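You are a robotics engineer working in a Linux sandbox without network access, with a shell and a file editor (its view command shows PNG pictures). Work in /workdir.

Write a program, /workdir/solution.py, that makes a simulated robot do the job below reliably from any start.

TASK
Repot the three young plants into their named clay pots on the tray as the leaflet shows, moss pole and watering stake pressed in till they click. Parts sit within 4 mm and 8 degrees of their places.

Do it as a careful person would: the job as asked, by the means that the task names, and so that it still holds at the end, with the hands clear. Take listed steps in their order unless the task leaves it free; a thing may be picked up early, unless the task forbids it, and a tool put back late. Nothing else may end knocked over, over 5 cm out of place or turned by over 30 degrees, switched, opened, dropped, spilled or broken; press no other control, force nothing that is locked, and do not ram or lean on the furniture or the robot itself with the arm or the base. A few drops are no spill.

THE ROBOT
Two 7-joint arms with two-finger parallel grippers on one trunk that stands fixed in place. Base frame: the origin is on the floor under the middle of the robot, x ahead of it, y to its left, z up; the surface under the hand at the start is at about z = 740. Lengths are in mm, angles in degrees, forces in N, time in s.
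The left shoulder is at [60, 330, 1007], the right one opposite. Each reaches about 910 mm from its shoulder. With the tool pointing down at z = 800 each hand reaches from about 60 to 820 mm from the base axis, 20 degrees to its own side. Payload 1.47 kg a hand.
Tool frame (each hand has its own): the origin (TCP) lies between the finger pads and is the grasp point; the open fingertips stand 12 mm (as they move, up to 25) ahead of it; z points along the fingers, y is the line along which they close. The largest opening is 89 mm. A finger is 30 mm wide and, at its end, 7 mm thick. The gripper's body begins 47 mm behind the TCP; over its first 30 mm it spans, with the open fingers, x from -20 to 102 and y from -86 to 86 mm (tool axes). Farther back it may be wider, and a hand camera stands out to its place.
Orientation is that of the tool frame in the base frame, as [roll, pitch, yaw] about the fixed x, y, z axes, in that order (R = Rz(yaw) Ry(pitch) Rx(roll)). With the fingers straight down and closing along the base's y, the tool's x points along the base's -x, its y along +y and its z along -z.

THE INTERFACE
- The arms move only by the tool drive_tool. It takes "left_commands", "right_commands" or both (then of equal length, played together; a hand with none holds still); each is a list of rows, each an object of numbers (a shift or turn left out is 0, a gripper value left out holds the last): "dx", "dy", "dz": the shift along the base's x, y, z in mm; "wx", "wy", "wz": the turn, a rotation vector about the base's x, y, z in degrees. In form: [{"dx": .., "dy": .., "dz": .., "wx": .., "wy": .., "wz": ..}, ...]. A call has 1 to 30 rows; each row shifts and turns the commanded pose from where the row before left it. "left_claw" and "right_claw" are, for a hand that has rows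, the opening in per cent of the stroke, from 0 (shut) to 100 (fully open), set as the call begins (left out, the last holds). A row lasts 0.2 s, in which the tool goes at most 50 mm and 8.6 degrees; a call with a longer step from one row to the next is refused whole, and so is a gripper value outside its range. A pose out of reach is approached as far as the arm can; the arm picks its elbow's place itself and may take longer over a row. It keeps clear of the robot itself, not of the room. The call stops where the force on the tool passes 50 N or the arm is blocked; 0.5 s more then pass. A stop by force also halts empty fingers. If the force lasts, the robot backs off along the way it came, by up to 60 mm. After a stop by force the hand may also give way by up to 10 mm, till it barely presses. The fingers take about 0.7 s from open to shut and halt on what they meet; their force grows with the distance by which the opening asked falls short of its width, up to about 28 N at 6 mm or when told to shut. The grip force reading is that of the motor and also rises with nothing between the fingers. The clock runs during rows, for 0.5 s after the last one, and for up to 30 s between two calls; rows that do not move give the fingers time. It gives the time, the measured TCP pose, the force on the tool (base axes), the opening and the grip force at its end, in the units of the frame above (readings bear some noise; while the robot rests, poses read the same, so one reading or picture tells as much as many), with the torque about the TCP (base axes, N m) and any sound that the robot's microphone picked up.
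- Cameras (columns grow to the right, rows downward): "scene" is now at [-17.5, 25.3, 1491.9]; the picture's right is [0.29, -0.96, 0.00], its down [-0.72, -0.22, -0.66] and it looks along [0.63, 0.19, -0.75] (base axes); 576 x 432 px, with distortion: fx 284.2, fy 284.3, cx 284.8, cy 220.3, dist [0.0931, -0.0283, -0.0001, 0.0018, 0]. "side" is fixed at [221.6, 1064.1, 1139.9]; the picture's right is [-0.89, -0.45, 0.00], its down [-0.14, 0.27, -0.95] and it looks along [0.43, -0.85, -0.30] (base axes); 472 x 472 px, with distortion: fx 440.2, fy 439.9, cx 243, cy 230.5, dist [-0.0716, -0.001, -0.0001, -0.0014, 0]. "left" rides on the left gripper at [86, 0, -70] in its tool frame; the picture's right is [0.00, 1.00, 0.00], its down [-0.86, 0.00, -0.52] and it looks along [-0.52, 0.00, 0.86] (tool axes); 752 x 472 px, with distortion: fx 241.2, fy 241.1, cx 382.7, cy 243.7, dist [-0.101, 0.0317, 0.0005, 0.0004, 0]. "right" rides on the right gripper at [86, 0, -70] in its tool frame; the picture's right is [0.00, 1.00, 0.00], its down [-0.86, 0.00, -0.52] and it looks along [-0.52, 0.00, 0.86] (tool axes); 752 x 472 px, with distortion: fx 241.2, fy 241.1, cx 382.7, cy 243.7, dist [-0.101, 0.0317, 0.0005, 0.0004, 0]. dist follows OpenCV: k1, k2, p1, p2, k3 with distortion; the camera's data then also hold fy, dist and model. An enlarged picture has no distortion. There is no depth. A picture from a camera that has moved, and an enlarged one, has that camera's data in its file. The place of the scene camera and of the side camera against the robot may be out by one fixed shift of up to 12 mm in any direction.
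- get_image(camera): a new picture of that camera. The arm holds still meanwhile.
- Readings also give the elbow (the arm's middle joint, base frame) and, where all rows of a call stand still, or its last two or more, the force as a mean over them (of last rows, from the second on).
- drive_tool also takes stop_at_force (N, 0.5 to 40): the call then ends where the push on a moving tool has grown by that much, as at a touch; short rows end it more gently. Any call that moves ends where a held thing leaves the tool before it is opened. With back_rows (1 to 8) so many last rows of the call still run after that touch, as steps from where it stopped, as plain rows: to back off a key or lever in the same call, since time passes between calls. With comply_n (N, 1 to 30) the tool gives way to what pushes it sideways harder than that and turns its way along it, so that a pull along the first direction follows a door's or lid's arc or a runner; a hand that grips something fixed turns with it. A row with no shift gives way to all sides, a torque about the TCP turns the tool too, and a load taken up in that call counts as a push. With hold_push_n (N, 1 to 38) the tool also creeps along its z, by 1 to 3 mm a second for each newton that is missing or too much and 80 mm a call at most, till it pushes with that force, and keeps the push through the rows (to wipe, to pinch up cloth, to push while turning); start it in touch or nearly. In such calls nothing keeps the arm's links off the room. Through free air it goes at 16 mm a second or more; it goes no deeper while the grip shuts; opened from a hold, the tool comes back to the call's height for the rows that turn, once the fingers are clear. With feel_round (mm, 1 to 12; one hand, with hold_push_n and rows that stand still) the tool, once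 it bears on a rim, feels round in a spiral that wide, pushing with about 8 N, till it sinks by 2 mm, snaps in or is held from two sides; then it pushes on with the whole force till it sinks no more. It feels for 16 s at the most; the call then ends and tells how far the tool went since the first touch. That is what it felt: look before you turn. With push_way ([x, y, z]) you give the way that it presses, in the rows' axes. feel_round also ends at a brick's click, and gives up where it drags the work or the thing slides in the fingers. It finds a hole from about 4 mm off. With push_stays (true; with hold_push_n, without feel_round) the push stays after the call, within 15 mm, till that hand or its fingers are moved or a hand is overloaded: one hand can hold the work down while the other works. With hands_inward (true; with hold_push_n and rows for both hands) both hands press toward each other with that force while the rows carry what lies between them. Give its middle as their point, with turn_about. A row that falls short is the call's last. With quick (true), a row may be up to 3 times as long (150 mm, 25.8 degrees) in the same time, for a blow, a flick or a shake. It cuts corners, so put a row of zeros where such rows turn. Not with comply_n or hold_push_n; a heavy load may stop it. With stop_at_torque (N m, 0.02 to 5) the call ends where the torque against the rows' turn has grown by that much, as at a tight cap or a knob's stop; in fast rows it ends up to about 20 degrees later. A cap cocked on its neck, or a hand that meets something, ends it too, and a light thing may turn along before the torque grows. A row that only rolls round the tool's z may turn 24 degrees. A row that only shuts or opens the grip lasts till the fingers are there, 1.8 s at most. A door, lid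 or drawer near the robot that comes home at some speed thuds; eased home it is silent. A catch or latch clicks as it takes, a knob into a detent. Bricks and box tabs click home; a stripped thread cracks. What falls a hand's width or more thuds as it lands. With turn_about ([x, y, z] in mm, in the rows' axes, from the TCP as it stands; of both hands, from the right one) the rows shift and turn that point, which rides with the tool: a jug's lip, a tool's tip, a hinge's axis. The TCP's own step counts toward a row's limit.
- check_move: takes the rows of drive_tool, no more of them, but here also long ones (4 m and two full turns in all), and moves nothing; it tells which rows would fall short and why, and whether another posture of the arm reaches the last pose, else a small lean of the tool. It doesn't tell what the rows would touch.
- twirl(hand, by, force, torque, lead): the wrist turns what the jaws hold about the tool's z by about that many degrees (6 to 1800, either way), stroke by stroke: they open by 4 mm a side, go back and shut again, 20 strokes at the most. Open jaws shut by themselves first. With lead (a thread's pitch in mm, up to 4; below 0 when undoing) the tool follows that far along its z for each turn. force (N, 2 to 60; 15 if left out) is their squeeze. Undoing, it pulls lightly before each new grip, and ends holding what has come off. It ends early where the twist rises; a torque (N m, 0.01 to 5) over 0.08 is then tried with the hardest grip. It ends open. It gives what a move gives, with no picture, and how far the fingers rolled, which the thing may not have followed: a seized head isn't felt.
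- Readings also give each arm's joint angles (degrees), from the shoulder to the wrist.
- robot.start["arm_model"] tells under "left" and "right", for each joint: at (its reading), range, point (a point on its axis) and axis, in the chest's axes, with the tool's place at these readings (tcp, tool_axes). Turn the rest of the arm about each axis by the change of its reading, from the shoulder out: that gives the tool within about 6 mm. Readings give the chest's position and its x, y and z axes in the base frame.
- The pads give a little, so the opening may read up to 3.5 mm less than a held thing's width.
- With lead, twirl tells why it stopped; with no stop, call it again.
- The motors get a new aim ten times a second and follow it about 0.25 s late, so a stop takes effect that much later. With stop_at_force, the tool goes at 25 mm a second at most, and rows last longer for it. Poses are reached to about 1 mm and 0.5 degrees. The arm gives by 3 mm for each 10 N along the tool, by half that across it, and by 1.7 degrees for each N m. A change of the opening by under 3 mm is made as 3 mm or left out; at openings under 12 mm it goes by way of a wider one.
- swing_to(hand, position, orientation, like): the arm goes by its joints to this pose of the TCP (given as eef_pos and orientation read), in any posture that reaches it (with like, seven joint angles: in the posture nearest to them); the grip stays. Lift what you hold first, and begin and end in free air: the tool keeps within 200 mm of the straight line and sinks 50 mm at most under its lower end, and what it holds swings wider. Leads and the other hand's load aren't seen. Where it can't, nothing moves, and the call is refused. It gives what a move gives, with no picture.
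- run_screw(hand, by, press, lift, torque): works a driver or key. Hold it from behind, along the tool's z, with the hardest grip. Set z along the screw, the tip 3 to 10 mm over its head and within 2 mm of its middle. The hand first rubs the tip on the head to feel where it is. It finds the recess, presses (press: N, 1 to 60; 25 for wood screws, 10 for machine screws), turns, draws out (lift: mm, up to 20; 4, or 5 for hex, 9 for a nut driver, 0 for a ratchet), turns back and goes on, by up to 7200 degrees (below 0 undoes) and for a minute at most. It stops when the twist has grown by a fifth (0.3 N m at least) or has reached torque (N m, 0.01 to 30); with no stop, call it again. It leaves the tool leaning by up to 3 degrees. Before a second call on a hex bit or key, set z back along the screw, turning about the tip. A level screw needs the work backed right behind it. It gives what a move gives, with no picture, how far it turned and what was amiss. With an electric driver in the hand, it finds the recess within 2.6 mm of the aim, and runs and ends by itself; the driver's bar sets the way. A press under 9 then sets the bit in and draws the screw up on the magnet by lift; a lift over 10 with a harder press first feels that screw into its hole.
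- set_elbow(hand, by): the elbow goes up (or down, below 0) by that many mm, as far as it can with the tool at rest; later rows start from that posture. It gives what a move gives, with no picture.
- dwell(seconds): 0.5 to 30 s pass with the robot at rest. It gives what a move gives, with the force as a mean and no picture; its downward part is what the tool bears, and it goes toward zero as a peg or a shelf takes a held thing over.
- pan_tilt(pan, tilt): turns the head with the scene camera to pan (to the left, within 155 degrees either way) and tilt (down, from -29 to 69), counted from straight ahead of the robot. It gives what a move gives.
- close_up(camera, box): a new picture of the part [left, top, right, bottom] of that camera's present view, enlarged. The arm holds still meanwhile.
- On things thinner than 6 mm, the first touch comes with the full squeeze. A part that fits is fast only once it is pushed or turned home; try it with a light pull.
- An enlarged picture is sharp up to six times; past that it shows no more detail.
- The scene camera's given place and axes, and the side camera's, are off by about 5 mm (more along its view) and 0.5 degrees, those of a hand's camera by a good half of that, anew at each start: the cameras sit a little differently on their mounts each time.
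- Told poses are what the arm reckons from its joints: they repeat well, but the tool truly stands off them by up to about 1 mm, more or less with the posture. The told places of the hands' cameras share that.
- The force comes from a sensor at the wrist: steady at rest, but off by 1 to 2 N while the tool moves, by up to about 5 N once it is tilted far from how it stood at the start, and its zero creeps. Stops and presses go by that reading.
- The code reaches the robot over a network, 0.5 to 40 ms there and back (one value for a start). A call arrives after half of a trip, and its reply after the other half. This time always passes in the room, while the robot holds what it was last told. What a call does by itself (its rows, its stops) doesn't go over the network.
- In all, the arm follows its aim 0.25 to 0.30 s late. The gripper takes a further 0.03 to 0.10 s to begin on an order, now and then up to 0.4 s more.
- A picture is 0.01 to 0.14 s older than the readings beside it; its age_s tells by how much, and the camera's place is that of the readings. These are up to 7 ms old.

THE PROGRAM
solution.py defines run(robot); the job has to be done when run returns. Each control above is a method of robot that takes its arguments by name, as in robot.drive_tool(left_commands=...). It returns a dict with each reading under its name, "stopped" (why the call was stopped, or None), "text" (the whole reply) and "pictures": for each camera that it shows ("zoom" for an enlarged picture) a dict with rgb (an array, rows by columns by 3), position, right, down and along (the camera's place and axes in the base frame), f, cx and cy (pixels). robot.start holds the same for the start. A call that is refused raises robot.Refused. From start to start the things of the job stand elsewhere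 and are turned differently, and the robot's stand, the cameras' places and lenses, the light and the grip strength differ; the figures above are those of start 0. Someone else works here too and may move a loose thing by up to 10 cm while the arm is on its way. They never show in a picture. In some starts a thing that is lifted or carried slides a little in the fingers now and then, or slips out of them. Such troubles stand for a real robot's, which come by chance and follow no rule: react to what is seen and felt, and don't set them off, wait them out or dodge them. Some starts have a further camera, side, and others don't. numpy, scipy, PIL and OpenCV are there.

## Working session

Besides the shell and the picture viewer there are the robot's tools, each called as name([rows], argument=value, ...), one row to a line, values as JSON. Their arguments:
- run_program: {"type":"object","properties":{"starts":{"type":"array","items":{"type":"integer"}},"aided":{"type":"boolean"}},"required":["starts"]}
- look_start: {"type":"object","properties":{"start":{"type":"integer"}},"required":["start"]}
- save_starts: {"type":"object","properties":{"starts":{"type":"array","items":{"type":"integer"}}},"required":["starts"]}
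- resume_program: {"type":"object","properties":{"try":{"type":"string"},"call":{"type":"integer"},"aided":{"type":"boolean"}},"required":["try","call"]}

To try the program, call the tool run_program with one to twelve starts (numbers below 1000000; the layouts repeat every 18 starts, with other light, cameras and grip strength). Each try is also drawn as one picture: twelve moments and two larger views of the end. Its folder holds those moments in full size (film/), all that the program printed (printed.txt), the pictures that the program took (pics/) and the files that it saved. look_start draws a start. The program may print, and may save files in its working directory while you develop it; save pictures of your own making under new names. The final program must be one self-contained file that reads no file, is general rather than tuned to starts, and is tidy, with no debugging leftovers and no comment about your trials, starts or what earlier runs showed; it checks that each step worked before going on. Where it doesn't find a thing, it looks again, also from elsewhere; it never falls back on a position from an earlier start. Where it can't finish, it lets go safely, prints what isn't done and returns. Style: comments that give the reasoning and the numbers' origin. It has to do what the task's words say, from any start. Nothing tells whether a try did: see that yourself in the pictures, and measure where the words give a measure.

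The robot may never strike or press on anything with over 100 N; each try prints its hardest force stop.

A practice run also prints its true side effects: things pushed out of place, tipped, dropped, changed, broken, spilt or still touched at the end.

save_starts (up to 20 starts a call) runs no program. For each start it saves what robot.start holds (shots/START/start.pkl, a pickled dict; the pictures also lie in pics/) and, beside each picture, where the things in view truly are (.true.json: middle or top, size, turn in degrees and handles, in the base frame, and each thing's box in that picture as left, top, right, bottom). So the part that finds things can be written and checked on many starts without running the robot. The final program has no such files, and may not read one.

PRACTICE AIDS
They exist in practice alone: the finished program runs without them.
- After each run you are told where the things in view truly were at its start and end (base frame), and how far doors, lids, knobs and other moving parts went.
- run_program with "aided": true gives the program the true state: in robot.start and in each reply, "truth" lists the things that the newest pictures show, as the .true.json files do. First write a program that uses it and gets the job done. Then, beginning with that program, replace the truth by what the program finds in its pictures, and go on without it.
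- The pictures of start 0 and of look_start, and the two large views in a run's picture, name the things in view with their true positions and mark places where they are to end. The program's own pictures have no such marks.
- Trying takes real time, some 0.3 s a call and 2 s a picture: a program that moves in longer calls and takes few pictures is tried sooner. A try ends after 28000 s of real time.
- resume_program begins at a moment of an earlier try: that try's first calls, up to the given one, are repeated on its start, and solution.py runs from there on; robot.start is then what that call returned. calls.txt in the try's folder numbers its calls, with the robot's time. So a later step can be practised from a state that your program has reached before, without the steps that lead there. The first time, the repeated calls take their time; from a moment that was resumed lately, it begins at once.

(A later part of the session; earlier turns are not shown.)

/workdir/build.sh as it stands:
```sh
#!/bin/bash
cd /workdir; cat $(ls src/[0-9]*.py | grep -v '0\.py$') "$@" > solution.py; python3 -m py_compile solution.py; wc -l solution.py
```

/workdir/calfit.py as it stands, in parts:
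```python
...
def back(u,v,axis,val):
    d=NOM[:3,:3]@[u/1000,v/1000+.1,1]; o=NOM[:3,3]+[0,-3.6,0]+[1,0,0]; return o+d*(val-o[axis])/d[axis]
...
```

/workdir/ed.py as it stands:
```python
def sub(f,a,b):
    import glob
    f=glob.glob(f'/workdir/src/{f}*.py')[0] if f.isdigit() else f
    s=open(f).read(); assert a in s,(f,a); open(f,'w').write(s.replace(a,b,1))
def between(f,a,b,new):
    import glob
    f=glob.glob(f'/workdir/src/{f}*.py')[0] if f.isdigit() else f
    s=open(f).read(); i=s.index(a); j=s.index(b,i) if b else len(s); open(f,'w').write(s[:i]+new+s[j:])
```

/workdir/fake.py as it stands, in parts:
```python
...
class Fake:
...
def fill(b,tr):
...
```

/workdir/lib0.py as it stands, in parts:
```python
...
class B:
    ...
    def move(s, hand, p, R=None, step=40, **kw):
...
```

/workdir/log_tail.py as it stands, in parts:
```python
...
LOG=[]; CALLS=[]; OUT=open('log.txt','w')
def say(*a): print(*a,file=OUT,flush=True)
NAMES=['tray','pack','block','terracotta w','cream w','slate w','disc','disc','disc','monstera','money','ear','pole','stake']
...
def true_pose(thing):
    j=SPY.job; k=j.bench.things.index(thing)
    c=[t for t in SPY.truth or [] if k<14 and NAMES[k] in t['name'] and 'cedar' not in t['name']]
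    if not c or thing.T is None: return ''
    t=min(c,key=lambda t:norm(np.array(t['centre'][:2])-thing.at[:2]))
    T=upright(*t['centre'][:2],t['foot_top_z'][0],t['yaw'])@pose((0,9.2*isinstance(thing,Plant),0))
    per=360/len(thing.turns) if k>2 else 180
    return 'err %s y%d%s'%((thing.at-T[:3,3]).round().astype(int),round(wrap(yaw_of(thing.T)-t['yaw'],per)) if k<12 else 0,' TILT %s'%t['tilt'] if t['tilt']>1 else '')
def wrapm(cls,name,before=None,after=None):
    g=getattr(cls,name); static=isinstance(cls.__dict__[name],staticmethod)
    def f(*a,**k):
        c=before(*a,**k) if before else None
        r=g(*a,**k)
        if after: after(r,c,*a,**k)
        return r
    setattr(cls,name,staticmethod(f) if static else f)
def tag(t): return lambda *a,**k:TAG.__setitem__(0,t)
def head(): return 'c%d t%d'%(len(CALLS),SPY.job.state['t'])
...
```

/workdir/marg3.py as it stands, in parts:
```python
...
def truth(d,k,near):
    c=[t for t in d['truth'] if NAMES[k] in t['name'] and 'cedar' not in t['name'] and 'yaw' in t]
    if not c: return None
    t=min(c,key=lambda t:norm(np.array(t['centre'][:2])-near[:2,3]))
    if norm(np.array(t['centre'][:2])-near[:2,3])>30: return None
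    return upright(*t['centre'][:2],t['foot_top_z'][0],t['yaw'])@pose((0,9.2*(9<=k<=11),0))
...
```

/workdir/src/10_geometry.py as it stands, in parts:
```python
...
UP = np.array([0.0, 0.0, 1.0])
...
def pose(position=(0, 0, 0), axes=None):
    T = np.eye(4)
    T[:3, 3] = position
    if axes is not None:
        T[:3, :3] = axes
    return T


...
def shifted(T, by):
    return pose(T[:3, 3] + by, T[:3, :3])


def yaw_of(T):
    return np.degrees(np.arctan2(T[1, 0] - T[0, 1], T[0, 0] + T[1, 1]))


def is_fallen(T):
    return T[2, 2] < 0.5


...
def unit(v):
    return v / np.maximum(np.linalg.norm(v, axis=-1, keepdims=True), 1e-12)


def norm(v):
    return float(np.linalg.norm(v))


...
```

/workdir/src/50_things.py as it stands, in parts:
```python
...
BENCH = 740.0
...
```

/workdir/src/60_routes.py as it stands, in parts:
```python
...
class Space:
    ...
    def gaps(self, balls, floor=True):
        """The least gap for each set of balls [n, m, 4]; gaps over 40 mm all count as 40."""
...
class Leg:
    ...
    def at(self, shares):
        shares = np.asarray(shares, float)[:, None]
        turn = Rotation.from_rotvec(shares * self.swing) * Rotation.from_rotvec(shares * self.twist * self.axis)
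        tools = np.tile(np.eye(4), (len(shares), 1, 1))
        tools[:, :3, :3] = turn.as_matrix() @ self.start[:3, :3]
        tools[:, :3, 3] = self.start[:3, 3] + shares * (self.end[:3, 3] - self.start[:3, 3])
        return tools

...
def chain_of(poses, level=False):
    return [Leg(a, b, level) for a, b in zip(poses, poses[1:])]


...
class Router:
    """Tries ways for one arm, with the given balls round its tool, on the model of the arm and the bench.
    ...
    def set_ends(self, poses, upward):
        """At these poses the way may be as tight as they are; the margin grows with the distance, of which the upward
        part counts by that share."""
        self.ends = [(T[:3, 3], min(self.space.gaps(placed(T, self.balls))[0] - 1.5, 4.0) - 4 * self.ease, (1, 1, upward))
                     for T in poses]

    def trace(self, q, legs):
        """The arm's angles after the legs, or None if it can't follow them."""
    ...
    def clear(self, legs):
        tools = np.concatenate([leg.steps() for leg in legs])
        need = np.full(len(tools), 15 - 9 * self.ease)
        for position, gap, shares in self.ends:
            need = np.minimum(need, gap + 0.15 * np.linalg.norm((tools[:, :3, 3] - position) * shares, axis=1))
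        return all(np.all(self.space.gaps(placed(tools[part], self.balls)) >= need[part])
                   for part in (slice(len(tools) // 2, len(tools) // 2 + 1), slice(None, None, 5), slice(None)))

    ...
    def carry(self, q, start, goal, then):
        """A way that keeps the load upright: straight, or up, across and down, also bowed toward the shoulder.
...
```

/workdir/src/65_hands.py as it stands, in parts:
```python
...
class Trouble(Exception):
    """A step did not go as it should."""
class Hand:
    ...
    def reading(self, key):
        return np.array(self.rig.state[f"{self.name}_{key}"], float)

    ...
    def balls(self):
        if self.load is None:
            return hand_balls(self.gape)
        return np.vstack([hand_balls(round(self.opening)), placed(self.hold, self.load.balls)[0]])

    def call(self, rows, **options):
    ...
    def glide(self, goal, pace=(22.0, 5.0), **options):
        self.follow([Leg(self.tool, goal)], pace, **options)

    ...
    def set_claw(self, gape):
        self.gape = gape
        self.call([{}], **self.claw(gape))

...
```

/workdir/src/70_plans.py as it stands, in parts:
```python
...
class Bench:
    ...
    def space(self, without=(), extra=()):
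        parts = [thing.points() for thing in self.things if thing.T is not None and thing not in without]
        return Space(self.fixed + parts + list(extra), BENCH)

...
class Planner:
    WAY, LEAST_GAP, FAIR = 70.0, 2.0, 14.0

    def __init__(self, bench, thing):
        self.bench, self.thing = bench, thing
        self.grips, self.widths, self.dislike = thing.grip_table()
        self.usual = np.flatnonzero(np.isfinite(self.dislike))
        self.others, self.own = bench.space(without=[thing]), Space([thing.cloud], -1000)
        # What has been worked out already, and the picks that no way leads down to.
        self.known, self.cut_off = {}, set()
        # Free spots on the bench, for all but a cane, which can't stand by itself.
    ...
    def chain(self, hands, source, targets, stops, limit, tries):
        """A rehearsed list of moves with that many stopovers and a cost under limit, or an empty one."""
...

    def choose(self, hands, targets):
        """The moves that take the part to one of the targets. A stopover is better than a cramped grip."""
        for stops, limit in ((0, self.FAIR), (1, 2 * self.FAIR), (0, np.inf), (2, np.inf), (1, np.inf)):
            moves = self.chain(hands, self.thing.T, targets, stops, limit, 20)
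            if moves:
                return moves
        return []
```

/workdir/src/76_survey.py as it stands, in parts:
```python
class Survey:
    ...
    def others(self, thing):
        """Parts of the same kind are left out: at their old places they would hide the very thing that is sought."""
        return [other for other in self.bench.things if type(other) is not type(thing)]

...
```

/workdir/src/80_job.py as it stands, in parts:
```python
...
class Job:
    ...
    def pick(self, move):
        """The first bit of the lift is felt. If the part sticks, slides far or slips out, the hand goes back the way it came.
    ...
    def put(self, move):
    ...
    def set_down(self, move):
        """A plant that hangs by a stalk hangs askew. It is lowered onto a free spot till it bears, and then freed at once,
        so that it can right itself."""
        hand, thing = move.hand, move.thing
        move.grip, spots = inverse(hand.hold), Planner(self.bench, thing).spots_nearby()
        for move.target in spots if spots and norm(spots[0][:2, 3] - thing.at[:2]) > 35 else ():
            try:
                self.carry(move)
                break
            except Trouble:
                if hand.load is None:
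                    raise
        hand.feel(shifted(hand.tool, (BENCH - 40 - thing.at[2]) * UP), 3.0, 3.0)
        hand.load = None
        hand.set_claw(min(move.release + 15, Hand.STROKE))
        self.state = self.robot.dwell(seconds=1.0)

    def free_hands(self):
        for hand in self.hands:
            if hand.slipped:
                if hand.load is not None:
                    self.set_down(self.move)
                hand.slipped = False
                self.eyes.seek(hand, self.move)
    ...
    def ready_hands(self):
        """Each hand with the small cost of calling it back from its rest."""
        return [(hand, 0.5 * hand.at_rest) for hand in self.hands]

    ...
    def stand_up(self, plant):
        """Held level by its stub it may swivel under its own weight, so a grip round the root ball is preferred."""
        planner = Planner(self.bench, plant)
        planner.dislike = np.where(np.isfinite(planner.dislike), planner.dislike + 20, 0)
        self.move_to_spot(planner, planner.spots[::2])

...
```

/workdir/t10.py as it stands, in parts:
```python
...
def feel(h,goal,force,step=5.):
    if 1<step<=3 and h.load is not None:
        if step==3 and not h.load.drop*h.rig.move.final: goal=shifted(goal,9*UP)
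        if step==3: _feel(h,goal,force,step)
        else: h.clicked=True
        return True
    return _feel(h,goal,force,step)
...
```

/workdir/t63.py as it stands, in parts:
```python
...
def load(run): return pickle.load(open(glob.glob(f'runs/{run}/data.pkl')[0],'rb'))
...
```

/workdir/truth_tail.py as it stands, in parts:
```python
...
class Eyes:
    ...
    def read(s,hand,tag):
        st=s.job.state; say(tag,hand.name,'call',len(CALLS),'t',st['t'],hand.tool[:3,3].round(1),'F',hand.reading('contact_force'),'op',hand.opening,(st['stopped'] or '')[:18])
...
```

```bash
cd /workdir && ls runs/049_start117/pics | grep -v json | tr '\n' ' ' | cut -c1-3000; echo; cat m1.py
```

```text
000_left.png 000_right.png 000_scene.png 000_side.png 008_left.png 011_left.png 016_right.png 020_scene.png 021_zoom.png 022_zoom.png 023_zoom.png 027_left.png 030_left.png 035_left.png 040_left.png 048_left.png 049_left.png 054_left.png 057_left.png 060_left.png 066_left.png 075_left.png 076_left.png 081_left.png 083_left.png 087_left.png 093_left.png 100_left.png 101_left.png 106_scene.png 107_zoom.png 108_zoom.png 109_zoom.png 113_left.png 116_left.png 121_left.png 125_left.png 127_left.png 133_left.png 138_left.png 141_left.png 146_left.png 150_left.png 152_left.png 157_left.png 162_left.png 164_left.png 168_left.png 173_left.png 175_left.png 180_left.png 185_left.png 188_left.png 192_left.png 197_left.png 200_left.png 209_left.png 214_left.png 217_left.png 222_left.png 228_left.png 234_left.png 238_left.png 242_left.png 246_left.png 257_left.png 260_left.png 264_right.png 268_scene.png 269_zoom.png 272_left.png 274_left.png 278_left.png 282_left.png 285_left.png 289_left.png 295_right.png 298_right.png 302_right.png 306_right.png 308_right.png 315_right.png 320_left.png 323_left.png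 327_right.png 331_scene.png 332_zoom.png 335_right.png 339_right.png 342_right.png 346_right.png 348_right.png 354_right.png 360_left.png 363_left.png 367_right.png 370_scene.png 371_zoom.png 376_right.png 378_right.png 382_right.png 386_right.png 390_right.png 397_left.png 400_left.png 404_right.png 409_left.png 412_left.png 417_right.png 421_right.png 427_left.png 430_left.png 434_right.png 439_left.png 442_left.png 447_right.png 451_right.png 457_left.png 460_left.png 464_right.png 469_left.png 472_left.png 477_right.png 481_right.png 

import sys,cv2,numpy as np,glob
d=sys.argv[1]; ims=[]
for n in sys.argv[3:]:
    f=glob.glob(f'runs/{d}/pics/{int(n):03d}_*.png')[0]; im=cv2.imread(f); im=cv2.resize(im,(640,int(640*im.shape[0]/im.shape[1]))); cv2.putText(im,n,(5,20),0,.7,(0,255,255),2); ims.append(im)
c=int(sys.argv[2]); h=max(i.shape[0] for i in ims); ims=[np.pad(i,((0,h-i.shape[0]),(0,0),(0,0))) for i in ims]
while len(ims)%c: ims.append(0*ims[0])
cv2.imwrite('a.png',np.vstack([np.hstack(ims[i:i+c]) for i in range(0,len(ims),c)]))
```

```bash
cd /workdir && python3 m1.py 049_start117 2 378 382 386 390 && python3 - <<'E'
import json
for n in (378,382,386,390):
    print(n,json.load(open(f'/workdir/runs/049_start117/pics/{n}_right.json')).get('position'))
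E
```

```text
378 [694.0, -260.7, 953.7]
382 [693.1, -261.4, 992.5]
386 [426.9, 73.5, 987.9]
390 [426.9, 72.7, 987.6]
```

View /workdir/a.png

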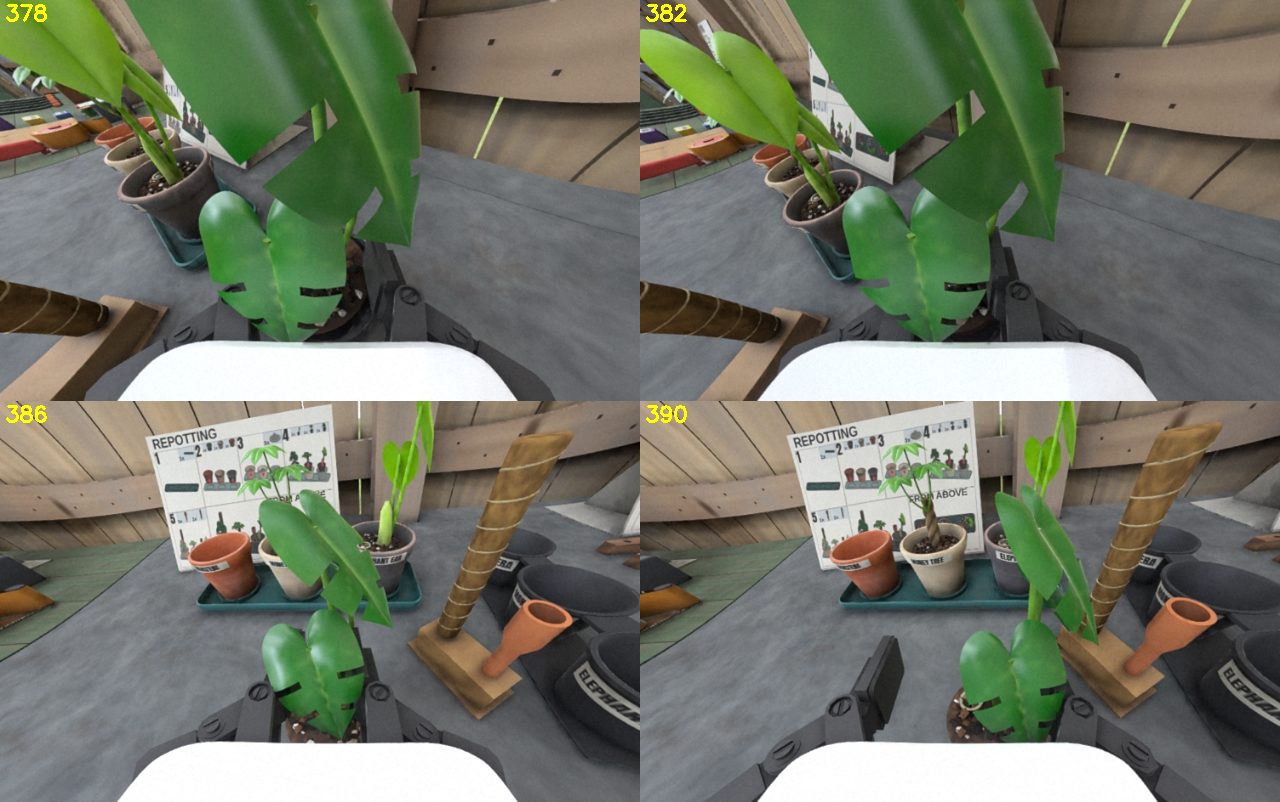

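```bash
cd /workdir && python3 - <<'E'
from ed import *
sub('80','''        so that it can right itself."""
        hand, thing = move.hand, move.thing
        move.grip''','''        so that it can right itself. A finger may be under a leaf by then, and comes out only straight back."""
        hand, thing = move.hand, move.thing
        move.grip''')
sub('80','''        self.state = self.robot.dwell(seconds=1.0)
''','''        self.state = self.robot.dwell(seconds=1.0)
        router = Router(hand.kinematics, self.bench.space([thing]), hand.balls(), 0.7)
        router.set_ends([hand.tool], 0)
        for legs in (chain_of([hand.tool, hand.tool @ pose((0, 0, -back))]) for back in (90, 65, 40)):
            if router.clear(legs) and router.trace(hand.angles, legs) is not None:
                hand.feel(legs[0].end, 8.0)
                break
''')
sub('70','''    def choose(self, hands, targets):
        """The moves that take the part to one of the targets. A stopover is better than a cramped grip."""
        for stops, limit in ((0, self.FAIR), (1, 2 * self.FAIR), (0, np.inf), (2, np.inf), (1, np.inf)):
            moves = self.chain(hands, self.thing.T, targets, stops, limit, 20)
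            if moves:
                return moves
        return []''','''    def choose(self, hands, targets, stages=((0, FAIR), (1, 2 * FAIR), (0, np.inf), (2, np.inf), (1, np.inf))):
        """The moves that take the part to one of the targets; a stopover is better than a cramped grip. From overhead a far
        part is seen up to 8 mm amiss, so one that seems just out of reach is tried all the same."""
        for source in (self.thing.T, shifted(self.thing.T, -8 * unit(self.thing.at * (1, 1, 0)))):
            for stops, limit in stages:
                moves = self.chain(hands, source, targets, stops, limit, 20)
                if moves:
                    return moves
        return []''')
E
grep -n "chain(\|choose(" src/[78]*.py | cut -c1-200
```

```text
src/70_plans.py:265:    def chain(self, hands, source, targets, stops, limit, tries):
src/70_plans.py:271:                rest = self.chain(hands, move.target, targets, stops - 1, limit, 4) if stops else []
src/70_plans.py:276:    def choose(self, hands, targets, stages=((0, FAIR), (1, 2 * FAIR), (0, np.inf), (2, np.inf), (1, np.inf))):
src/70_plans.py:281:                moves = self.chain(hands, source, targets, stops, limit, 20)
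src/80_job.py:278:        return Planner(self.bench, thing).choose(self.ready_hands(), targets)
src/80_job.py:299:        for move in planner.chain(self.ready_hands(), planner.thing.T, spots, 0, np.inf, 20):
src/80_job.py:329:        for move in Planner(self.bench, handle).chain(self.ready_hands(), handle.T, [turn @ handle.T], 0, np.inf, 20):
```

```bash
cd /workdir && python3 - <<'E'
from ed import *
between('70','    def choose(self, hands, targets, stages','        return []','''XXX''') if False else None
import re
s=open('src/70_plans.py').read()
i=s.index('    def choose(self, hands')
s=s[:i]+'''    def choose(self, hands, targets, stages=STAGES):
        """The moves that take the part to one of the targets. From overhead a far part is seen up to 8 mm amiss,
        so one that seems just out of reach is tried all the same; the look from close by then tells."""
        T, radial = self.thing.T, self.thing.at * (1, 1, 0)
        for source in (T, shifted(T, -8 * unit(radial))) if norm(radial) > 760 else (T,):
            for stops, limit in stages:
                moves = self.chain(hands, source, targets, stops, limit, 20)
                if moves:
                    return moves
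        return []
'''
s=s.replace('''    WAY, LEAST_GAP, FAIR = 70.0, 2.0, 14.0
''','''    WAY, LEAST_GAP = 70.0, 2.0
    # The order of the search, as (stopovers, limit of the cost): a stopover is better than a cramped grip.
    STAGES = ((0, 14.0), (1, 28.0), (0, np.inf), (2, np.inf), (1, np.inf))
''')
open('src/70_plans.py','w').write(s)
sub('80',"for move in planner.chain(self.ready_hands(), planner.thing.T, spots, 0, np.inf, 20):","for move in planner.choose(self.ready_hands(), spots, [(0, np.inf)]):")
E
grep -n FAIR src/*.py; ./build.sh; cat fake.py | head -80; cat > t88.py <<'E'
from t10 import *
for N in range(18):
    f=Fake(N); j=Job(f); fill(j.bench,truth(N))
    print(N,' '.join('%s(%d,%d%s)'%(t.name[:3],*t.at[:2],',%d'%yaw_of(t.T) if i in(0,1,2,14) else '') for i,t in enumerate(j.bench.things) if i<9 or i==14))
E
python3 t88.py
```

```text
2288 solution.py
from dev import *
from lay import truth
class Refused(Exception): pass
LEAF=None
class Fake:
    Refused=Refused
    def __init__(s,n):
        s.start=start(n); s.st={k:v for k,v in s.start.items() if k!='pictures'}; s.t=0
        s.kin={h:Kinematics(s.start['arm_model'][h],np.array(s.start['chest position'])) for h in('left','right')}
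    def drive_tool(s,**k):
        for h in s.kin:
            if h+'_commands' not in k: continue
            T=toolof(s.st,h); q=np.array(s.st[h+'_joint angles']); assert 1<=len(k[h+'_commands'])<=30
            for r in k[h+'_commands']:
                d=np.array([r.get(a,0) for a in('dx','dy','dz','wx','wy','wz')]); assert norm(d[:3])<=50 and norm(d[3:])<=8.6,d
                N=pose(T[:3,3]+d[:3],Rotation.from_rotvec(d[3:],degrees=True).as_matrix()@T[:3,:3]); s.t+=max(.2,norm(d[:3])/25 if 'stop_at_force' in k else 0)
                tr=s.kin[h].follow(q,Leg(T,N).steps())
                if tr is None: print('   FAKE: fell short'); break
                q=tr[0][-1]; T=N; s.st[h+'_elbow']=tr[1][-1]
            s.st[h+'_eef_pos']=T[:3,3]; s.st[h+'_orientation']=Rotation.from_matrix(T[:3,:3]).as_euler('xyz',degrees=True); s.st[h+'_joint angles']=q
            if h+'_claw' in k: s.st[h+'_opening']=k[h+'_claw']*.888
        s.t+=.5; s.st['stopped']=None; s.st['text']='heard: snap'; s.st['t']=s.t; return dict(s.st)
def fill(b,tr):
    g=lambda n:[t for t in tr if n in t['name']]
    P=lambda t,yaw=None:upright(*t['centre'][:2],t['foot_top_z'][0],t['yaw'] if yaw is None else yaw)
    t=g('tray')[0]; b.tray.T=P(t,wrap(t['yaw']+90,180)-90)
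    for p in b.pots: p.T=P(g(p.name.split()[0]+' windowsill')[0])
    for d,t in zip(b.discs,g('disc')): d.T=P(t)
    for p in b.plants:
        t=g(p.name)[0]; p.T=P(t)@pose((0,9.2,0))
    b.pack.T=upright(*b.plants[1].at[:2],740,yaw_of(b.plants[1].T))
    pole,stake=b.canes; pole.T=P(g('pole')[0]); stake.T=P(g('stake')[0]); b.block.T=upright(*(pole.at+stake.at)[:2]/2,740,bearing(pole.at-stake.at))
    Ts=sorted((d.T for d in b.discs),key=lambda T:-T[1,3])
    for d,T in zip(b.discs,Ts): d.T=T
    b.leaflet.T=upright(LEAF[0],LEAF[1],740,LEAF[2]) if LEAF else upright(b.tray.at[0]+105,b.tray.at[1]+150,740,-90)
def _swing(s,hand,position,orientation,like):
    s.st[hand+'_eef_pos']=np.array(position); s.st[hand+'_orientation']=np.array(orientation); s.st[hand+'_joint angles']=np.array(like); s.t+=3; s.st['t']=s.t; s.st['stopped']=None; return dict(s.st)
Fake.swing_to=_swing
Fake.pan_tilt=lambda s,**k:dict(s.st)
0 tra(724,231,-90) nur(681,-103,-14) can(472,95,-3) ter(717,583) cre(384,504) sla(430,219) dra(582,313) dra(602,227) dra(600,78) lea(829,381,-90)
1 tra(728,67,-89) nur(688,-275,24) can(559,-90,-3) ter(740,418) cre(482,494) sla(418,184) dra(550,157) dra(586,14) dra(386,-42) lea(833,217,-90)
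2 tra(707,206,-90) nur(697,-103,5) can(564,30,-5) ter(707,539) cre(495,410) sla(416,256) dra(494,525) dra(567,211) dra(453,123) lea(812,356,-90)
3 tra(734,100,-93) nur(634,-216,-3) can(564,-103,-10) ter(733,515) cre(553,427) sla(472,270) dra(452,136) dra(579,96) dra(506,4) lea(839,250,-90)
4 tra(726,153,-89) nur(602,-198,12) can(494,-33,5) ter(681,556) cre(395,428) sla(459,266) dra(586,183) dra(494,128) dra(584,66) lea(831,303,-90)
5 tra(708,243,-88) nur(707,-114,-21) can(505,141,-8) ter(683,608) cre(477,608) sla(456,458) dra(537,303) dra(397,219) dra(492,-24) lea(813,393,-90)
6 tra(708,133,-90) nur(567,-176,6) can(556,-35,-8) ter(708,437) cre(439,461) sla(523,264) dra(557,98) dra(379,15) dra(860,-30) lea(813,283,-90)
7 tra(729,95,-91) nur(717,-230,13) can(512,-60,4) ter(722,425) cre(599,571) sla(493,253) dra(599,456) dra(593,136) dra(552,41) lea(834,245,-90)
8 tra(739,149,-90) nur(721,-236,-20) can(589,-60,23) ter(722,512) cre(490,503) sla(505,326) dra(604,173) dra(459,84) dra(589,83) lea(844,299,-90)
9 tra(724,155,-93) nur(614,-196,-4) can(552,-62,27) ter(716,461) cre(521,527) sla(519,352) dra(601,242) dra(437,154) dra(581,76) lea(829,305,-90)
10 tra(720,230,-90) nur(703,-60,1) can(561,45,1) ter(686,597) cre(454,592) sla(479,304) dra(611,211) dra(491,165) dra(378,94) lea(825,380,-90)
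11 tra(732,72,-92) nur(677,-216,-4) can(542,-97,14) ter(654,480) cre(508,479) sla(553,330) dra(666,358) dra(484,162) dra(513,64) lea(837,222,-90)
12 tra(716,187,-87) nur(632,-121,8) can(535,11,-14) ter(729,558) cre(533,644) sla(515,463) dra(470,329) dra(463,223) dra(573,132) lea(821,337,-90)
13 tra(722,142,-95) nur(661,-172,-2) can(565,-62,0) ter(721,513) cre(559,529) sla(543,307) dra(499,163) dra(514,54) dra(427,-78) lea(827,292,-90)
14 tra(732,227,-94) nur(665,-121,20) can(542,44,0) ter(732,550) cre(532,650) sla(511,481) dra(560,333) dra(572,142) dra(421,128) lea(837,377,-90)
15 tra(720,230,-90) nur(710,-117,-25) can(569,41,0) ter(724,608) cre(514,606) sla(467,405) dra(592,268) dra(491,215) dra(522,125) lea(825,380,-90)
16 tra(726,90,-89) nur(654,-230,10) can(565,-112,0) ter(712,486) cre(451,443) sla(479,304) dra(573,159) dra(442,64) dra(586,24) lea(831,240,-90)
17 tra(732,56,-93) nur(629,-222,-1) can(470,32,-19) ter(727,422) cre(512,498) sla(501,331) dra(488,181) dra(570,147) dra(437,-80) lea(837,206,-90)
```

```bash
cd /workdir && cat > fault3_tail.py <<'E'

TRIALS=[0]; RNG=[]
def do_steps(j):
    if not RNG: RNG.append(np.random.default_rng(int(abs(j.bench.tray.at[0]*1000))))
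    R=RNG[0]
    while TRIALS[0]<7:
        p=j.bench.plants[(2,1,0,0,2,0,0)[TRIALS[0]]]; TRIALS[0]+=1
        if is_fallen(p.T): j.stand_up(p)
        pl=Planner(j.bench,p)
        pl.dislike=pl.dislike+R.uniform(0,4,len(pl.dislike))
        spots=[T for T in pl.spots if pl.others.gaps(np.array([[(*T[:2,3],BENCH+60,60)]]),floor=False)[0]>39 and T[0,3]<600]
        spots=[spots[i] for i in R.permutation(len(spots))[:40]]
        for m in pl.chain(j.ready_hands(),p.T,spots,0,np.inf,20):
            m.final=False; say('######## FAULT slide',p.name); j.pick(m); j.carry(m); h=m.hand
            h.load=None; h.set_claw(h.opening+9); h.call([{}]); h.set_claw(0); h.glide(shifted(h.tool,40*UP)); h.load=p; say('  op after',h.opening,'F',h.reading('contact_force')); h.call([{}])
            j.put(m)
    raise StopIteration
Job.do_steps=do_steps
_work=Job.work
def work(j):
    try: _work(j)
    except StopIteration: pass
Job.work=work
_ti2=Trouble.__init__
def ti2(s,*a): _ti2(s,a[0]+(' %d'%TRIALS[0] if 'slid' in a[0] or 'slip' in a[0] else ''))
Trouble.__init__=ti2
def where(t):
    k=SPY.job.bench.things.index(t); c=[x for x in SPY.truth or [] if NAMES[k] in x['name']]
    return [(x['centre'],x['tilt']) for x in c]
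wrapm(Eyes,'seek',tag('seek'),lambda r,c,e,h,m:say('    seek p%d'%(len(LOG)-1),true_pose(m.thing),where(m.thing),'F',h.reading('contact_force')))
wrapm(Job,'set_down',lambda j,m:say('    set_down',head()))
wrapm(Job,'rise',lambda j,h:h.reading('contact_force'),lambda r,c,j,h:abs(h.reading('contact_force')[2]-c[2])>.5 and say('    RISE dF',h.reading('contact_force')-c))
E
./build.sh log_tail.py fault3_tail.py
```

```text
2391 solution.py
```

run_program(starts=[117,110,112,109], aided=true)

```text
start 117: the program ran to its end; ended at 79 s after 46 calls; force stops 0; side effects: none; picture: runs/051_start117/film.png
truly, at the start (base frame, mm): windowsill tray middle [724.0, 155.0, 750.0], turned -93.0 degrees; terracotta windowsill pot middle [716.0, 461.0, 790.0], turned -151.0 degrees; drain disc middle [601.0, 242.0, 755.0], turned -174.0 degrees; young monstera middle [728.0, -213.0, 861.0], turned -4.0 degrees; cream windowsill pot middle [521.0, 527.0, 790.0], turned -29.0 degrees; drain disc middle [437.0, 154.0, 755.0], turned -81.0 degrees; young money tree middle [614.0, -206.0, 856.0], turned -4.0 degrees; slate windowsill pot middle [519.0, 352.0, 790.0], turned 170.0 degrees; drain disc middle [581.0, 76.0, 755.0], turned 45.0 degrees; young elephant ear middle [499.0, -197.0, 872.0], turned -4.0 degrees; moss pole middle [579.0, -48.0, 857.0], turned -62.0 degrees; watering stake middle [526.0, -76.0, 808.0], turned -62.0 degrees; nursery pack middle [614.0, -196.0, 777.0], turned -94.0 degrees; cedar slat middle [577.0, -519.0, 750.0], turned -91.0 degrees; cedar slat middle [525.0, -515.0, 750.0], turned -88.0 degrees; cedar slat middle [629.0, -523.0, 750.0], turned -89.0 degrees
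truly, at the end (base frame, mm): windowsill tray middle [724.0, 155.0, 750.0], turned -93.0 degrees; terracotta windowsill pot middle [716.0, 461.0, 790.0], turned -151.0 degrees; drain disc middle [601.0, 242.0, 755.0], turned -174.0 degrees; young monstera middle [728.0, -213.0, 861.0], turned -4.0 degrees; cream windowsill pot middle [521.0, 527.0, 790.0], turned -29.0 degrees; drain disc middle [437.0, 154.0, 755.0], turned -81.0 degrees; young money tree middle [614.0, -206.0, 856.0], turned -4.0 degrees; slate windowsill pot middle [519.0, 352.0, 790.0], turned 170.0 degrees; drain disc middle [581.0, 76.0, 755.0], turned 45.0 degrees; young elephant ear middle [384.0, -122.0, 780.0], turned -1.0 degrees; moss pole middle [579.0, -48.0, 857.0], turned -62.0 degrees; watering stake middle [526.0, -76.0, 808.0], turned -62.0 degrees; nursery pack middle [614.0, -196.0, 777.0], turned -94.0 degrees; cane block middle [552.0, -62.0, 759.0], turned -62.0 degrees
Looking again, as the elephant ear slipped out of the fingers 1.
^^^^^^^^^^^^^^^^^^^^^^^^^^^^^^^^^^^^^^^^^^^^^^^^^^^^^^^
  File "solution.py", line 1291, in postures
    tools = (np.array(places)[:, None] @ self.grips[which][None]).reshape(-1, 4, 4)
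             ~~~~~~~~~~~~~~~~~~~~~~~~~~^~~~~~~~~~~~~~~~~~~~~~~~~
ValueError: matmul: Input operand 1 has a mismatch in its core dimension 0, with gufunc signature (n?,k),(k,m?)->(n?,m?) (size 4 is different from 1)

start 110: the program ran to its end; ended at 78 s after 44 calls; force stops 0; side effects: none; picture: runs/051_start110/film.png
truly, at the start (base frame, mm): windowsill tray middle [707.0, 206.0, 750.0], turned -90.0 degrees; terracotta windowsill pot middle [707.0, 539.0, 790.0], turned 10.0 degrees; drain disc middle [494.0, 525.0, 755.0], turned 143.0 degrees; young monstera middle [812.0, -101.0, 861.0], turned 5.0 degrees; cream windowsill pot middle [495.0, 410.0, 790.0], turned -89.0 degrees; drain disc middle [567.0, 211.0, 755.0], turned 15.0 degrees; young money tree middle [698.0, -113.0, 856.0], turned 5.0 degrees; slate windowsill pot middle [416.0, 256.0, 790.0], turned -56.0 degrees; drain disc middle [453.0, 123.0, 755.0], turned 149.0 degrees; young elephant ear middle [583.0, -123.0, 872.0], turned 5.0 degrees; moss pole middle [594.0, 27.0, 857.0], turned -96.0 degrees; watering stake middle [534.0, 33.0, 808.0], turned -96.0 degrees; cane block middle [564.0, 30.0, 759.0], turned -96.0 degrees; cedar slat middle [525.0, -415.0, 750.0], turned -88.0 degrees; nursery pack middle [697.0, -103.0, 777.0], turned -85.0 degrees; cedar slat middle [577.0, -419.0, 750.0], turned -91.0 degrees
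truly, at the end (base frame, mm): windowsill tray middle [707.0, 206.0, 750.0], turned -90.0 degrees; terracotta windowsill pot middle [707.0, 539.0, 790.0], turned 10.0 degrees; drain disc middle [494.0, 525.0, 755.0], turned 143.0 degrees; young monstera middle [812.0, -101.0, 861.0], turned 5.0 degrees; cream windowsill pot middle [495.0, 410.0, 790.0], turned -89.0 degrees; drain disc middle [567.0, 211.0, 755.0], turned 15.0 degrees; young money tree middle [698.0, -113.0, 856.0], turned 5.0 degrees; slate windowsill pot middle [416.0, 256.0, 790.0], turned -56.0 degrees; drain disc middle [453.0, 123.0, 755.0], turned 149.0 degrees; young elephant ear middle [459.0, -190.0, 780.0], turned 30.0 degrees; moss pole middle [594.0, 27.0, 857.0], turned -96.0 degrees; watering stake middle [534.0, 33.0, 808.0], turned -96.0 degrees; nursery pack middle [697.0, -103.0, 777.0], turned -85.0 degrees; cane block middle [564.0, 30.0, 759.0], turned -96.0 degrees
Looking again, as the elephant ear slipped out of the fingers 1.
^^^^^^^^^^^^^^^^^^^^^^^^^^^^^^^^^^^^^^^^^^^^^^^^^^^^^^^
  File "solution.py", line 1291, in postures
    tools = (np.array(places)[:, None] @ self.grips[which][None]).reshape(-1, 4, 4)
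             ~~~~~~~~~~~~~~~~~~~~~~~~~~^~~~~~~~~~~~~~~~~~~~~~~~~
ValueError: matmul: Input operand 1 has a mismatch in its core dimension 0, with gufunc signature (n?,k),(k,m?)->(n?,m?) (size 4 is different from 1)

start 112: the program ran to its end; ended at 154 s after 75 calls; force stops 0; side effects: none; picture: runs/051_start112/film.png
truly, at the start (base frame, mm): windowsill tray middle [726.0, 153.0, 750.0], turned -89.0 degrees; terracotta windowsill pot middle [681.0, 556.0, 790.0], turned 20.0 degrees; drain disc middle [586.0, 183.0, 755.0], turned 4.0 degrees; young monstera middle [715.0, -182.0, 861.0], turned 12.0 degrees; cream windowsill pot middle [395.0, 428.0, 790.0], turned 117.0 degrees; drain disc middle [494.0, 128.0, 755.0], turned 69.0 degrees; young money tree middle [604.0, -207.0, 856.0], turned 12.0 degrees; slate windowsill pot middle [459.0, 266.0, 790.0], turned -101.0 degrees; drain disc middle [584.0, 66.0, 755.0], turned -17.0 degrees; young elephant ear middle [491.0, -230.0, 872.0], turned 12.0 degrees; moss pole middle [524.0, -30.0, 857.0], turned -84.0 degrees; watering stake middle [464.0, -36.0, 808.0], turned -84.0 degrees; nursery pack middle [602.0, -197.0, 777.0], turned -78.0 degrees; cane block middle [494.0, -33.0, 759.0], turned -84.0 degrees; cedar slat middle [525.0, -515.0, 750.0], turned -88.0 degrees; cedar slat middle [577.0, -519.0, 750.0], turned -91.0 degrees
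truly, at the end (base frame, mm): windowsill tray middle [726.0, 153.0, 750.0], turned -89.0 degrees; terracotta windowsill pot middle [681.0, 556.0, 790.0], turned 20.0 degrees; drain disc middle [586.0, 183.0, 755.0], turned 4.0 degrees; young monstera middle [715.0, -182.0, 861.0], turned 12.0 degrees; cream windowsill pot middle [395.0, 428.0, 790.0], turned 117.0 degrees; drain disc middle [494.0, 128.0, 755.0], turned 69.0 degrees; young money tree middle [501.0, 582.0, 848.0], turned 49.0 degrees; slate windowsill pot middle [459.0, 266.0, 790.0], turned -101.0 degrees; drain disc middle [584.0, 66.0, 755.0], turned -17.0 degrees; young elephant ear middle [561.0, 362.0, 864.0], turned -1.0 degrees; moss pole middle [524.0, -30.0, 857.0], turned -84.0 degrees; watering stake middle [464.0, -36.0, 808.0], turned -84.0 degrees; red tape gun middle [578.0, 842.0, 769.0], turned 5.0 degrees; brown carton right bottom flap middle [450.0, 1020.0, 746.0], turned to -0.0 degrees (shut 90.0, open 0.0); brown carton back bottom flap middle [446.0, 1055.0, 753.0], turned to 0.0 degrees (shut 90.0, open 0.0)
truly, parts that move: brown carton right bottom flap turns from 90 (shut) to 0 (open) degrees: -0 at the start, -0 to -0 on the way, -0 at the end; brown carton right wall turns from 90 (shut) to 0 (open) degrees: 2 at the start, 2 to 2 on the way, 2 at the end; brown carton back bottom flap turns from 90 (shut) to 0 (open) degrees: 0 at the start, 0 to 0 on the way, 0 at the end
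Looking again, as the elephant ear slipped out of the fingers 1.
^^^^^^^^^^^^^^^^^^^^^^^^^^^^^^^^^^^^^^^^^^^^^^^^^^^^^^^
  File "solution.py", line 1291, in postures
    tools = (np.array(places)[:, None] @ self.grips[which][None]).reshape(-1, 4, 4)
             ~~~~~~~~~~~~~~~~~~~~~~~~~~^~~~~~~~~~~~~~~~~~~~~~~~~
ValueError: matmul: Input operand 1 has a mismatch in its core dimension 0, with gufunc signature (n?,k),(k,m?)->(n?,m?) (size 4 is different from 1)

start 109: the program ran to its end; ended at 475 s after 154 calls; force stops 0; side effects: hb slat5 was pushed out of place; picture: runs/051_start109/film.png
truly, at the start (base frame, mm): windowsill tray middle [728.0, 67.0, 750.0], turned -89.0 degrees; terracotta windowsill pot middle [741.0, 418.0, 790.0], turned -91.0 degrees; drain disc middle [550.0, 157.0, 755.0], turned 18.0 degrees; young monstera middle [796.0, -237.0, 861.0], turned 24.0 degrees; cream windowsill pot middle [482.0, 494.0, 790.0], turned 152.0 degrees; drain disc middle [586.0, 14.0, 755.0], turned -6.0 degrees; young money tree middle [692.0, -284.0, 856.0], turned 24.0 degrees; slate windowsill pot middle [418.0, 183.0, 790.0], turned -19.0 degrees; drain disc middle [386.0, -42.0, 755.0], turned -78.0 degrees; young elephant ear middle [587.0, -330.0, 872.0], turned 24.0 degrees; moss pole middle [589.0, -92.0, 857.0], turned -93.0 degrees; watering stake middle [529.0, -88.0, 808.0], turned -93.0 degrees; nursery pack middle [688.0, -275.0, 777.0], turned -66.0 degrees; cedar slat middle [525.0, -565.0, 750.0], turned -88.0 degrees; cedar slat middle [577.0, -569.0, 750.0], turned -91.0 degrees; cedar slat middle [629.0, -573.0, 750.0], turned -90.0 degrees
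truly, at the end (base frame, mm): windowsill tray middle [728.0, 67.0, 750.0], turned -89.0 degrees; terracotta windowsill pot middle [741.0, 418.0, 790.0], turned -91.0 degrees; drain disc middle [550.0, 157.0, 755.0], turned 18.0 degrees; young monstera middle [796.0, -237.0, 861.0], turned 24.0 degrees; cream windowsill pot middle [482.0, 494.0, 790.0], turned 152.0 degrees; drain disc middle [586.0, 14.0, 755.0], turned -6.0 degrees; young money tree middle [740.0, -597.0, 800.0], turned 111.0 degrees; slate windowsill pot middle [418.0, 183.0, 790.0], turned -19.0 degrees; drain disc middle [386.0, -42.0, 755.0], turned -78.0 degrees; young elephant ear middle [422.0, -196.0, 864.0], turned 11.0 degrees; moss pole middle [589.0, -92.0, 857.0], turned -93.0 degrees; watering stake middle [529.0, -88.0, 808.0], turned -93.0 degrees
Looking again, as the right arm was stopped: stopped in row 3 (right hand): the held thing left the tool; the commanded pose is now the measured one.
Looking again, as the money tree slid down in the fingers 2.
Looking again, as not to be found: money tree.
Looking again, as not to be found: money tree.
Looking again, as not to be found: money tree.
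Not in place: terracotta pot, cream pot, slate pot, drain disc for the terracotta pot, drain disc for the cream pot, drain disc for the slate pot, elephant ear, money tree, monstera, moss pole, watering stake.
```

```bash
cd /workdir && for n in 117 110 112 109; do echo == $n; grep -v "^    \(entry\|grasp\)" runs/051_start$n/log.txt | cut -c1-220 | head -42; done
```

```text
== 117
=== survey c0 t0
   c13 t21 open [3, 4, 5, 6, 7, 8, 11, 10, 9, 12, 13] skew [90.0, 90.0, -20.0] ['err [-3  5  0] y1', 'err [-4  4  0] y1', 'err [-3  2  0] y1'] [[720, 157], [611, -192], [549, -61], [715, 461], [520, 529], [517, 354], [59
######## FAULT slide elephant ear
--- elephant ear right az -81 tilt 30  STOPOVER [420.  30.] c13 t21
    lift p5  m 0.72/156 [-0.6  1.6  0.4] [-2.  1.  0.]
  lifted c25 t49 op 19.6 gf 27.6
  op after 0.0 F [-0.1 -0.1  0. ]
!!! TROUBLE the elephant ear slipped out of the fingers 1 c32 t57
    seek p6 err [ 36 143  39] y1 TILT 82 [([384.0, -122.0, 780.0], 82)] F [-0.1  0.1  0.2]
=== survey c33 t57
   c46 t78 open [3, 4, 5, 6, 7, 8, 11, 10, 9, 12, 13] skew [90.0, 90.0, 15.9] ['err [-3  5  0] y1', 'err [-4  4  0] y1', 'err [ 14 114  67] y33 TILT 82'] [[720, 157], [611, -192], [549, -61], [715, 461], [520, 529], [517
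Traceback (most recent call last):
  File "solution.py", line 2356, in run
    try: _run(SPY)
         ~~~~^^^^^
  File "solution.py", line 2285, in run
    job.work()
    ~~~~~~~~^^
  File "solution.py", line 2380, in work
    try: _work(j)
         ~~~~~^^^
  File "solution.py", line 2258, in work
    self.do_steps()
    ~~~~~~~~~~~~~^^
  File "solution.py", line 2372, in do_steps
    for m in pl.chain(j.ready_hands(),p.T,spots,0,np.inf,20):
             ~~~~~~~~^^^^^^^^^^^^^^^^^^^^^^^^^^^^^^^^^^^^^^^
  File "solution.py", line 1423, in chain
    moves = self.stopovers(hands, source, targets, stops) if stops else self.moves(hands, source, targets, tries)
                                                                        ~~~~~~~~~~^^^^^^^^^^^^^^^^^^^^^^^^^^^^^^^
  File "solution.py", line 1324, in moves
    cost = self.effort(first[which], self.comfort(hand, targets, which)) + self.dislike[which] + extra + turn[:, None]
                                     ~~~~~~~~~~~~^^^^^^^^^^^^^^^^^^^^^^
  File "solution.py", line 1285, in comfort
    low, high = np.split(self.postures(hand, [*places, *(shifted(T, self.thing.lift_at(T) * UP) for T in places)], which), 2)
                         ~~~~~~~~~~~~~^^^^^^^^^^^^^^^^^^^^^^^^^^^^^^^^^^^^^^^^^^^^^^^^^^^^^^^^^^^^^^^^^^^^^^^^^^^^^^^^^^^
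  File "solution.py", line 1291, in postures
    tools = (np.array(places)[:, None] @ self.grips[which][None]).reshape(-1, 4, 4)
             ~~~~~~~~~~~~~~~~~~~~~~~~~~^~~~~~~~~~~~~~~~~~~~~~~~~
ValueError: matmul: Input operand 1 has a mismatch in its core dimension 0, with gufunc signature (n?,k),(k,m?)->(n?,m?) (size 4 is different from 1)
END c46 t78 cpu 46
== 110
=== survey c0 t0
   c13 t20 open [3, 4, 5, 6, 7, 8, 11, 10, 9, 12, 13] skew [95.6, 95.6, -14.4] ['err [ 1 -2  0] y0', 'err [ 0 -1  0] y0', 'err [ 1 -2  0] y0'] [[708, 205], [698, -104], [565, 29], [708, 537], [497, 410], [418, 255], [495
######## FAULT slide elephant ear
--- elephant ear right az -81 tilt 30  STOPOVER [420. -40.] c13 t20
    lift p5  m 0.69/159 [-0.4  0.7  1.3] [-1.  0.  0.]
  lifted c23 t46 op 19.5 gf 27.8
  op after 0.0 F [1.  0.8 0.2]
!!! TROUBLE the elephant ear slipped out of the fingers 1 c30 t55
    seek p6 err [-34 142  39] y-10 TILT 82 [([459.0, -190.0, 780.0], 82)] F [1.1 0.7 0.4]
=== survey c31 t55
   c44 t77 open [3, 4, 5, 6, 7, 8, 11, 10, 9, 12, 13] skew [95.6, 95.6, 46.6] ['err [ 1 -2  0] y0', 'err [ 0 -1  0] y0', 'err [-44 105  68] y36 TILT 82'] [[708, 205], [698, -104], [565, 29], [708, 537], [497, 410], [418,
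Traceback (most recent call last):
  File "solution.py", line 2356, in run
    try: _run(SPY)
         ~~~~^^^^^
  File "solution.py", line 2285, in run
    job.work()
    ~~~~~~~~^^
  File "solution.py", line 2380, in work
    try: _work(j)
         ~~~~~^^^
  File "solution.py", line 2258, in work
    self.do_steps()
    ~~~~~~~~~~~~~^^
  File "solution.py", line 2372, in do_steps
    for m in pl.chain(j.ready_hands(),p.T,spots,0,np.inf,20):
             ~~~~~~~~^^^^^^^^^^^^^^^^^^^^^^^^^^^^^^^^^^^^^^^
  File "solution.py", line 1423, in chain
    moves = self.stopovers(hands, source, targets, stops) if stops else self.moves(hands, source, targets, tries)
                                                                        ~~~~~~~~~~^^^^^^^^^^^^^^^^^^^^^^^^^^^^^^^
  File "solution.py", line 1324, in moves
    cost = self.effort(first[which], self.comfort(hand, targets, which)) + self.dislike[which] + extra + turn[:, None]
                                     ~~~~~~~~~~~~^^^^^^^^^^^^^^^^^^^^^^
  File "solution.py", line 1285, in comfort
    low, high = np.split(self.postures(hand, [*places, *(shifted(T, self.thing.lift_at(T) * UP) for T in places)], which), 2)
                         ~~~~~~~~~~~~~^^^^^^^^^^^^^^^^^^^^^^^^^^^^^^^^^^^^^^^^^^^^^^^^^^^^^^^^^^^^^^^^^^^^^^^^^^^^^^^^^^^
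  File "solution.py", line 1291, in postures
    tools = (np.array(places)[:, None] @ self.grips[which][None]).reshape(-1, 4, 4)
             ~~~~~~~~~~~~~~~~~~~~~~~~~~^~~~~~~~~~~~~~~~~~~~~~~~~
ValueError: matmul: Input operand 1 has a mismatch in its core dimension 0, with gufunc signature (n?,k),(k,m?)->(n?,m?) (size 4 is different from 1)
END c44 t77 cpu 47
== 112
=== survey c0 t0
   c13 t20 open [3, 4, 5, 6, 7, 8, 11, 10, 9, 12, 13] skew [101.8, 101.8, -8.2] ['err [1 4 0] y0', 'err [-1  4  0] y0', 'err [0 2 0] y0'] [[725, 154], [602, -194], [494, -31], [682, 558], [395, 430], [459, 268], [586, 18
######## FAULT slide elephant ear
--- elephant ear left az -81 tilt 45  STOPOVER [560. 380.] c13 t20
    lift p5  m 0.67/161 [-0.7  0.6  1.1] [-0.  0.  0.]
  lifted c25 t55 op 19.2 gf 27.9
  op after 0.0 F [ 0.2  0.1 -0.8]
!!! TROUBLE the elephant ear slipped out of the fingers 1 c32 t69
    seek p6 err [0 0 0] y0 [([561.0, 362.0, 864.0], 0)] F [ 0.2  0.2 -0.3]
=== survey c33 t69
   c44 t85 open [3, 4, 5, 6, 7, 8, 11, 10, 9, 12, 13] skew [101.8, 101.8, -22.0] ['err [1 4 0] y0', 'err [-1  4  0] y0', 'err [0 0 0] y0'] [[725, 154], [602, -194], [494, -31], [682, 558], [395, 430], [459, 268], [586, 1
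######## FAULT slide money tree
--- money tree left az -59 tilt 39  STOPOVER [490. 590.] c44 t85
    lift p12  m 0.42/127 [ 2.2 -1.1 -0.9] [1. 4. 1.]
  lifted c56 t123 op 18.9 gf 27.9
  op after 17.2 F [ 0.7  0.1 -2.8]
    load m 0.41  err [-8  3 42] y-29 TILT 2
    feel 4.0 stop short [-0.1  0.8 48.6] F [-0.4 -0.2  0.2] c70
    out p14 money tree ev 305 moved [ 3.9 -3.9] y8 err [-1 -1  0] y-22
Traceback (most recent call last):
  File "solution.py", line 2356, in run
    try: _run(SPY)
         ~~~~^^^^^
  File "solution.py", line 2285, in run
    job.work()
    ~~~~~~~~^^
  File "solution.py", line 2380, in work
    try: _work(j)
         ~~~~~^^^
  File "solution.py", line 2258, in work
    self.do_steps()
    ~~~~~~~~~~~~~^^
  File "solution.py", line 2372, in do_steps
    for m in pl.chain(j.ready_hands(),p.T,spots,0,np.inf,20):
             ~~~~~~~~^^^^^^^^^^^^^^^^^^^^^^^^^^^^^^^^^^^^^^^
  File "solution.py", line 1423, in chain
    moves = self.stopovers(hands, source, targets, stops) if stops else self.moves(hands, source, targets, tries)
                                                                        ~~~~~~~~~~^^^^^^^^^^^^^^^^^^^^^^^^^^^^^^^
  File "solution.py", line 1324, in moves
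    cost = self.effort(first[which], self.comfort(hand, targets, which)) + self.dislike[which] + extra + turn[:, None]
                                     ~~~~~~~~~~~~^^^^^^^^^^^^^^^^^^^^^^
  File "solution.py", line 1285, in comfort
== 109
=== survey c0 t0
   c13 t24 open [3, 4, 5, 6, 7, 8, 11, 10, 9, 12, 13] skew [113.1, 113.1, 3.1] ['err [2 5 0] y0', 'err [1 5 0] y0', 'err [2 4 0] y0'] [[729, 70], [690, -270], [563, -88], [741, 421], [483, 495], [420, 184], [552, 158], [
######## FAULT slide elephant ear
--- elephant ear right az -81 tilt 30  STOPOVER [ 420. -180.] c13 t24
    lift p5  m 0.66/159 [-0.1 -0.5  0.1] [-0.  0. -0.]
  lifted c24 t52 op 19.7 gf 28.3
   STOP 30 stopped in row 3 (right hand): the held thing left the tool; the commanded pose is now the measured one
!!! TROUBLE the right arm was stopped: stopped in row 3 (right hand): the held thing left the tool; the commanded pose is now the measured one c30 t60
=== survey c30 t60
   c42 t80 open [3, 4, 5, 6, 7, 8, 11, 10, 9, 12, 13] skew [113.1, 113.1, -9.6] ['err [2 5 0] y0', 'err [1 5 0] y0', 'err [4 2 0] y0'] [[729, 70], [690, -270], [563, -88], [741, 421], [483, 495], [420, 184], [552, 158], 
######## FAULT slide money tree
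--- money tree right az -14 tilt 59 t STOPOVER [560. 310.] c42 t80
    lift p11  m 0.70/217 [ 0.4 -1.2 -0.7] [-1. -0.  2.]
  lifted c53 t125 op 18.5 gf 28.4
  op after 27.6 F [ 0.3  0.3 -1.6]
!!! TROUBLE the money tree slid down in the fingers 2 c62 t139
    set_down c62 t139
    feel 3.0 stop short [ 0.4  0.2 34.9] F [-0.2  0.3  0.3] c63
    seek p13 err [57 72 -5] y-38 TILT 18 [([513.0, 239.0, 869.0], 18)] F [ 0.3  0.4 -1.9]
=== survey c67 t149
   HEARD ['heard: thud'] 69
!!! TROUBLE not to be found: money tree c96 t226
=== survey c96 t226
!!! TROUBLE not to be found: money tree c124 t334
=== survey c124 t334
!!! TROUBLE not to be found: money tree c152 t439
END c154 t474 cpu 383
```

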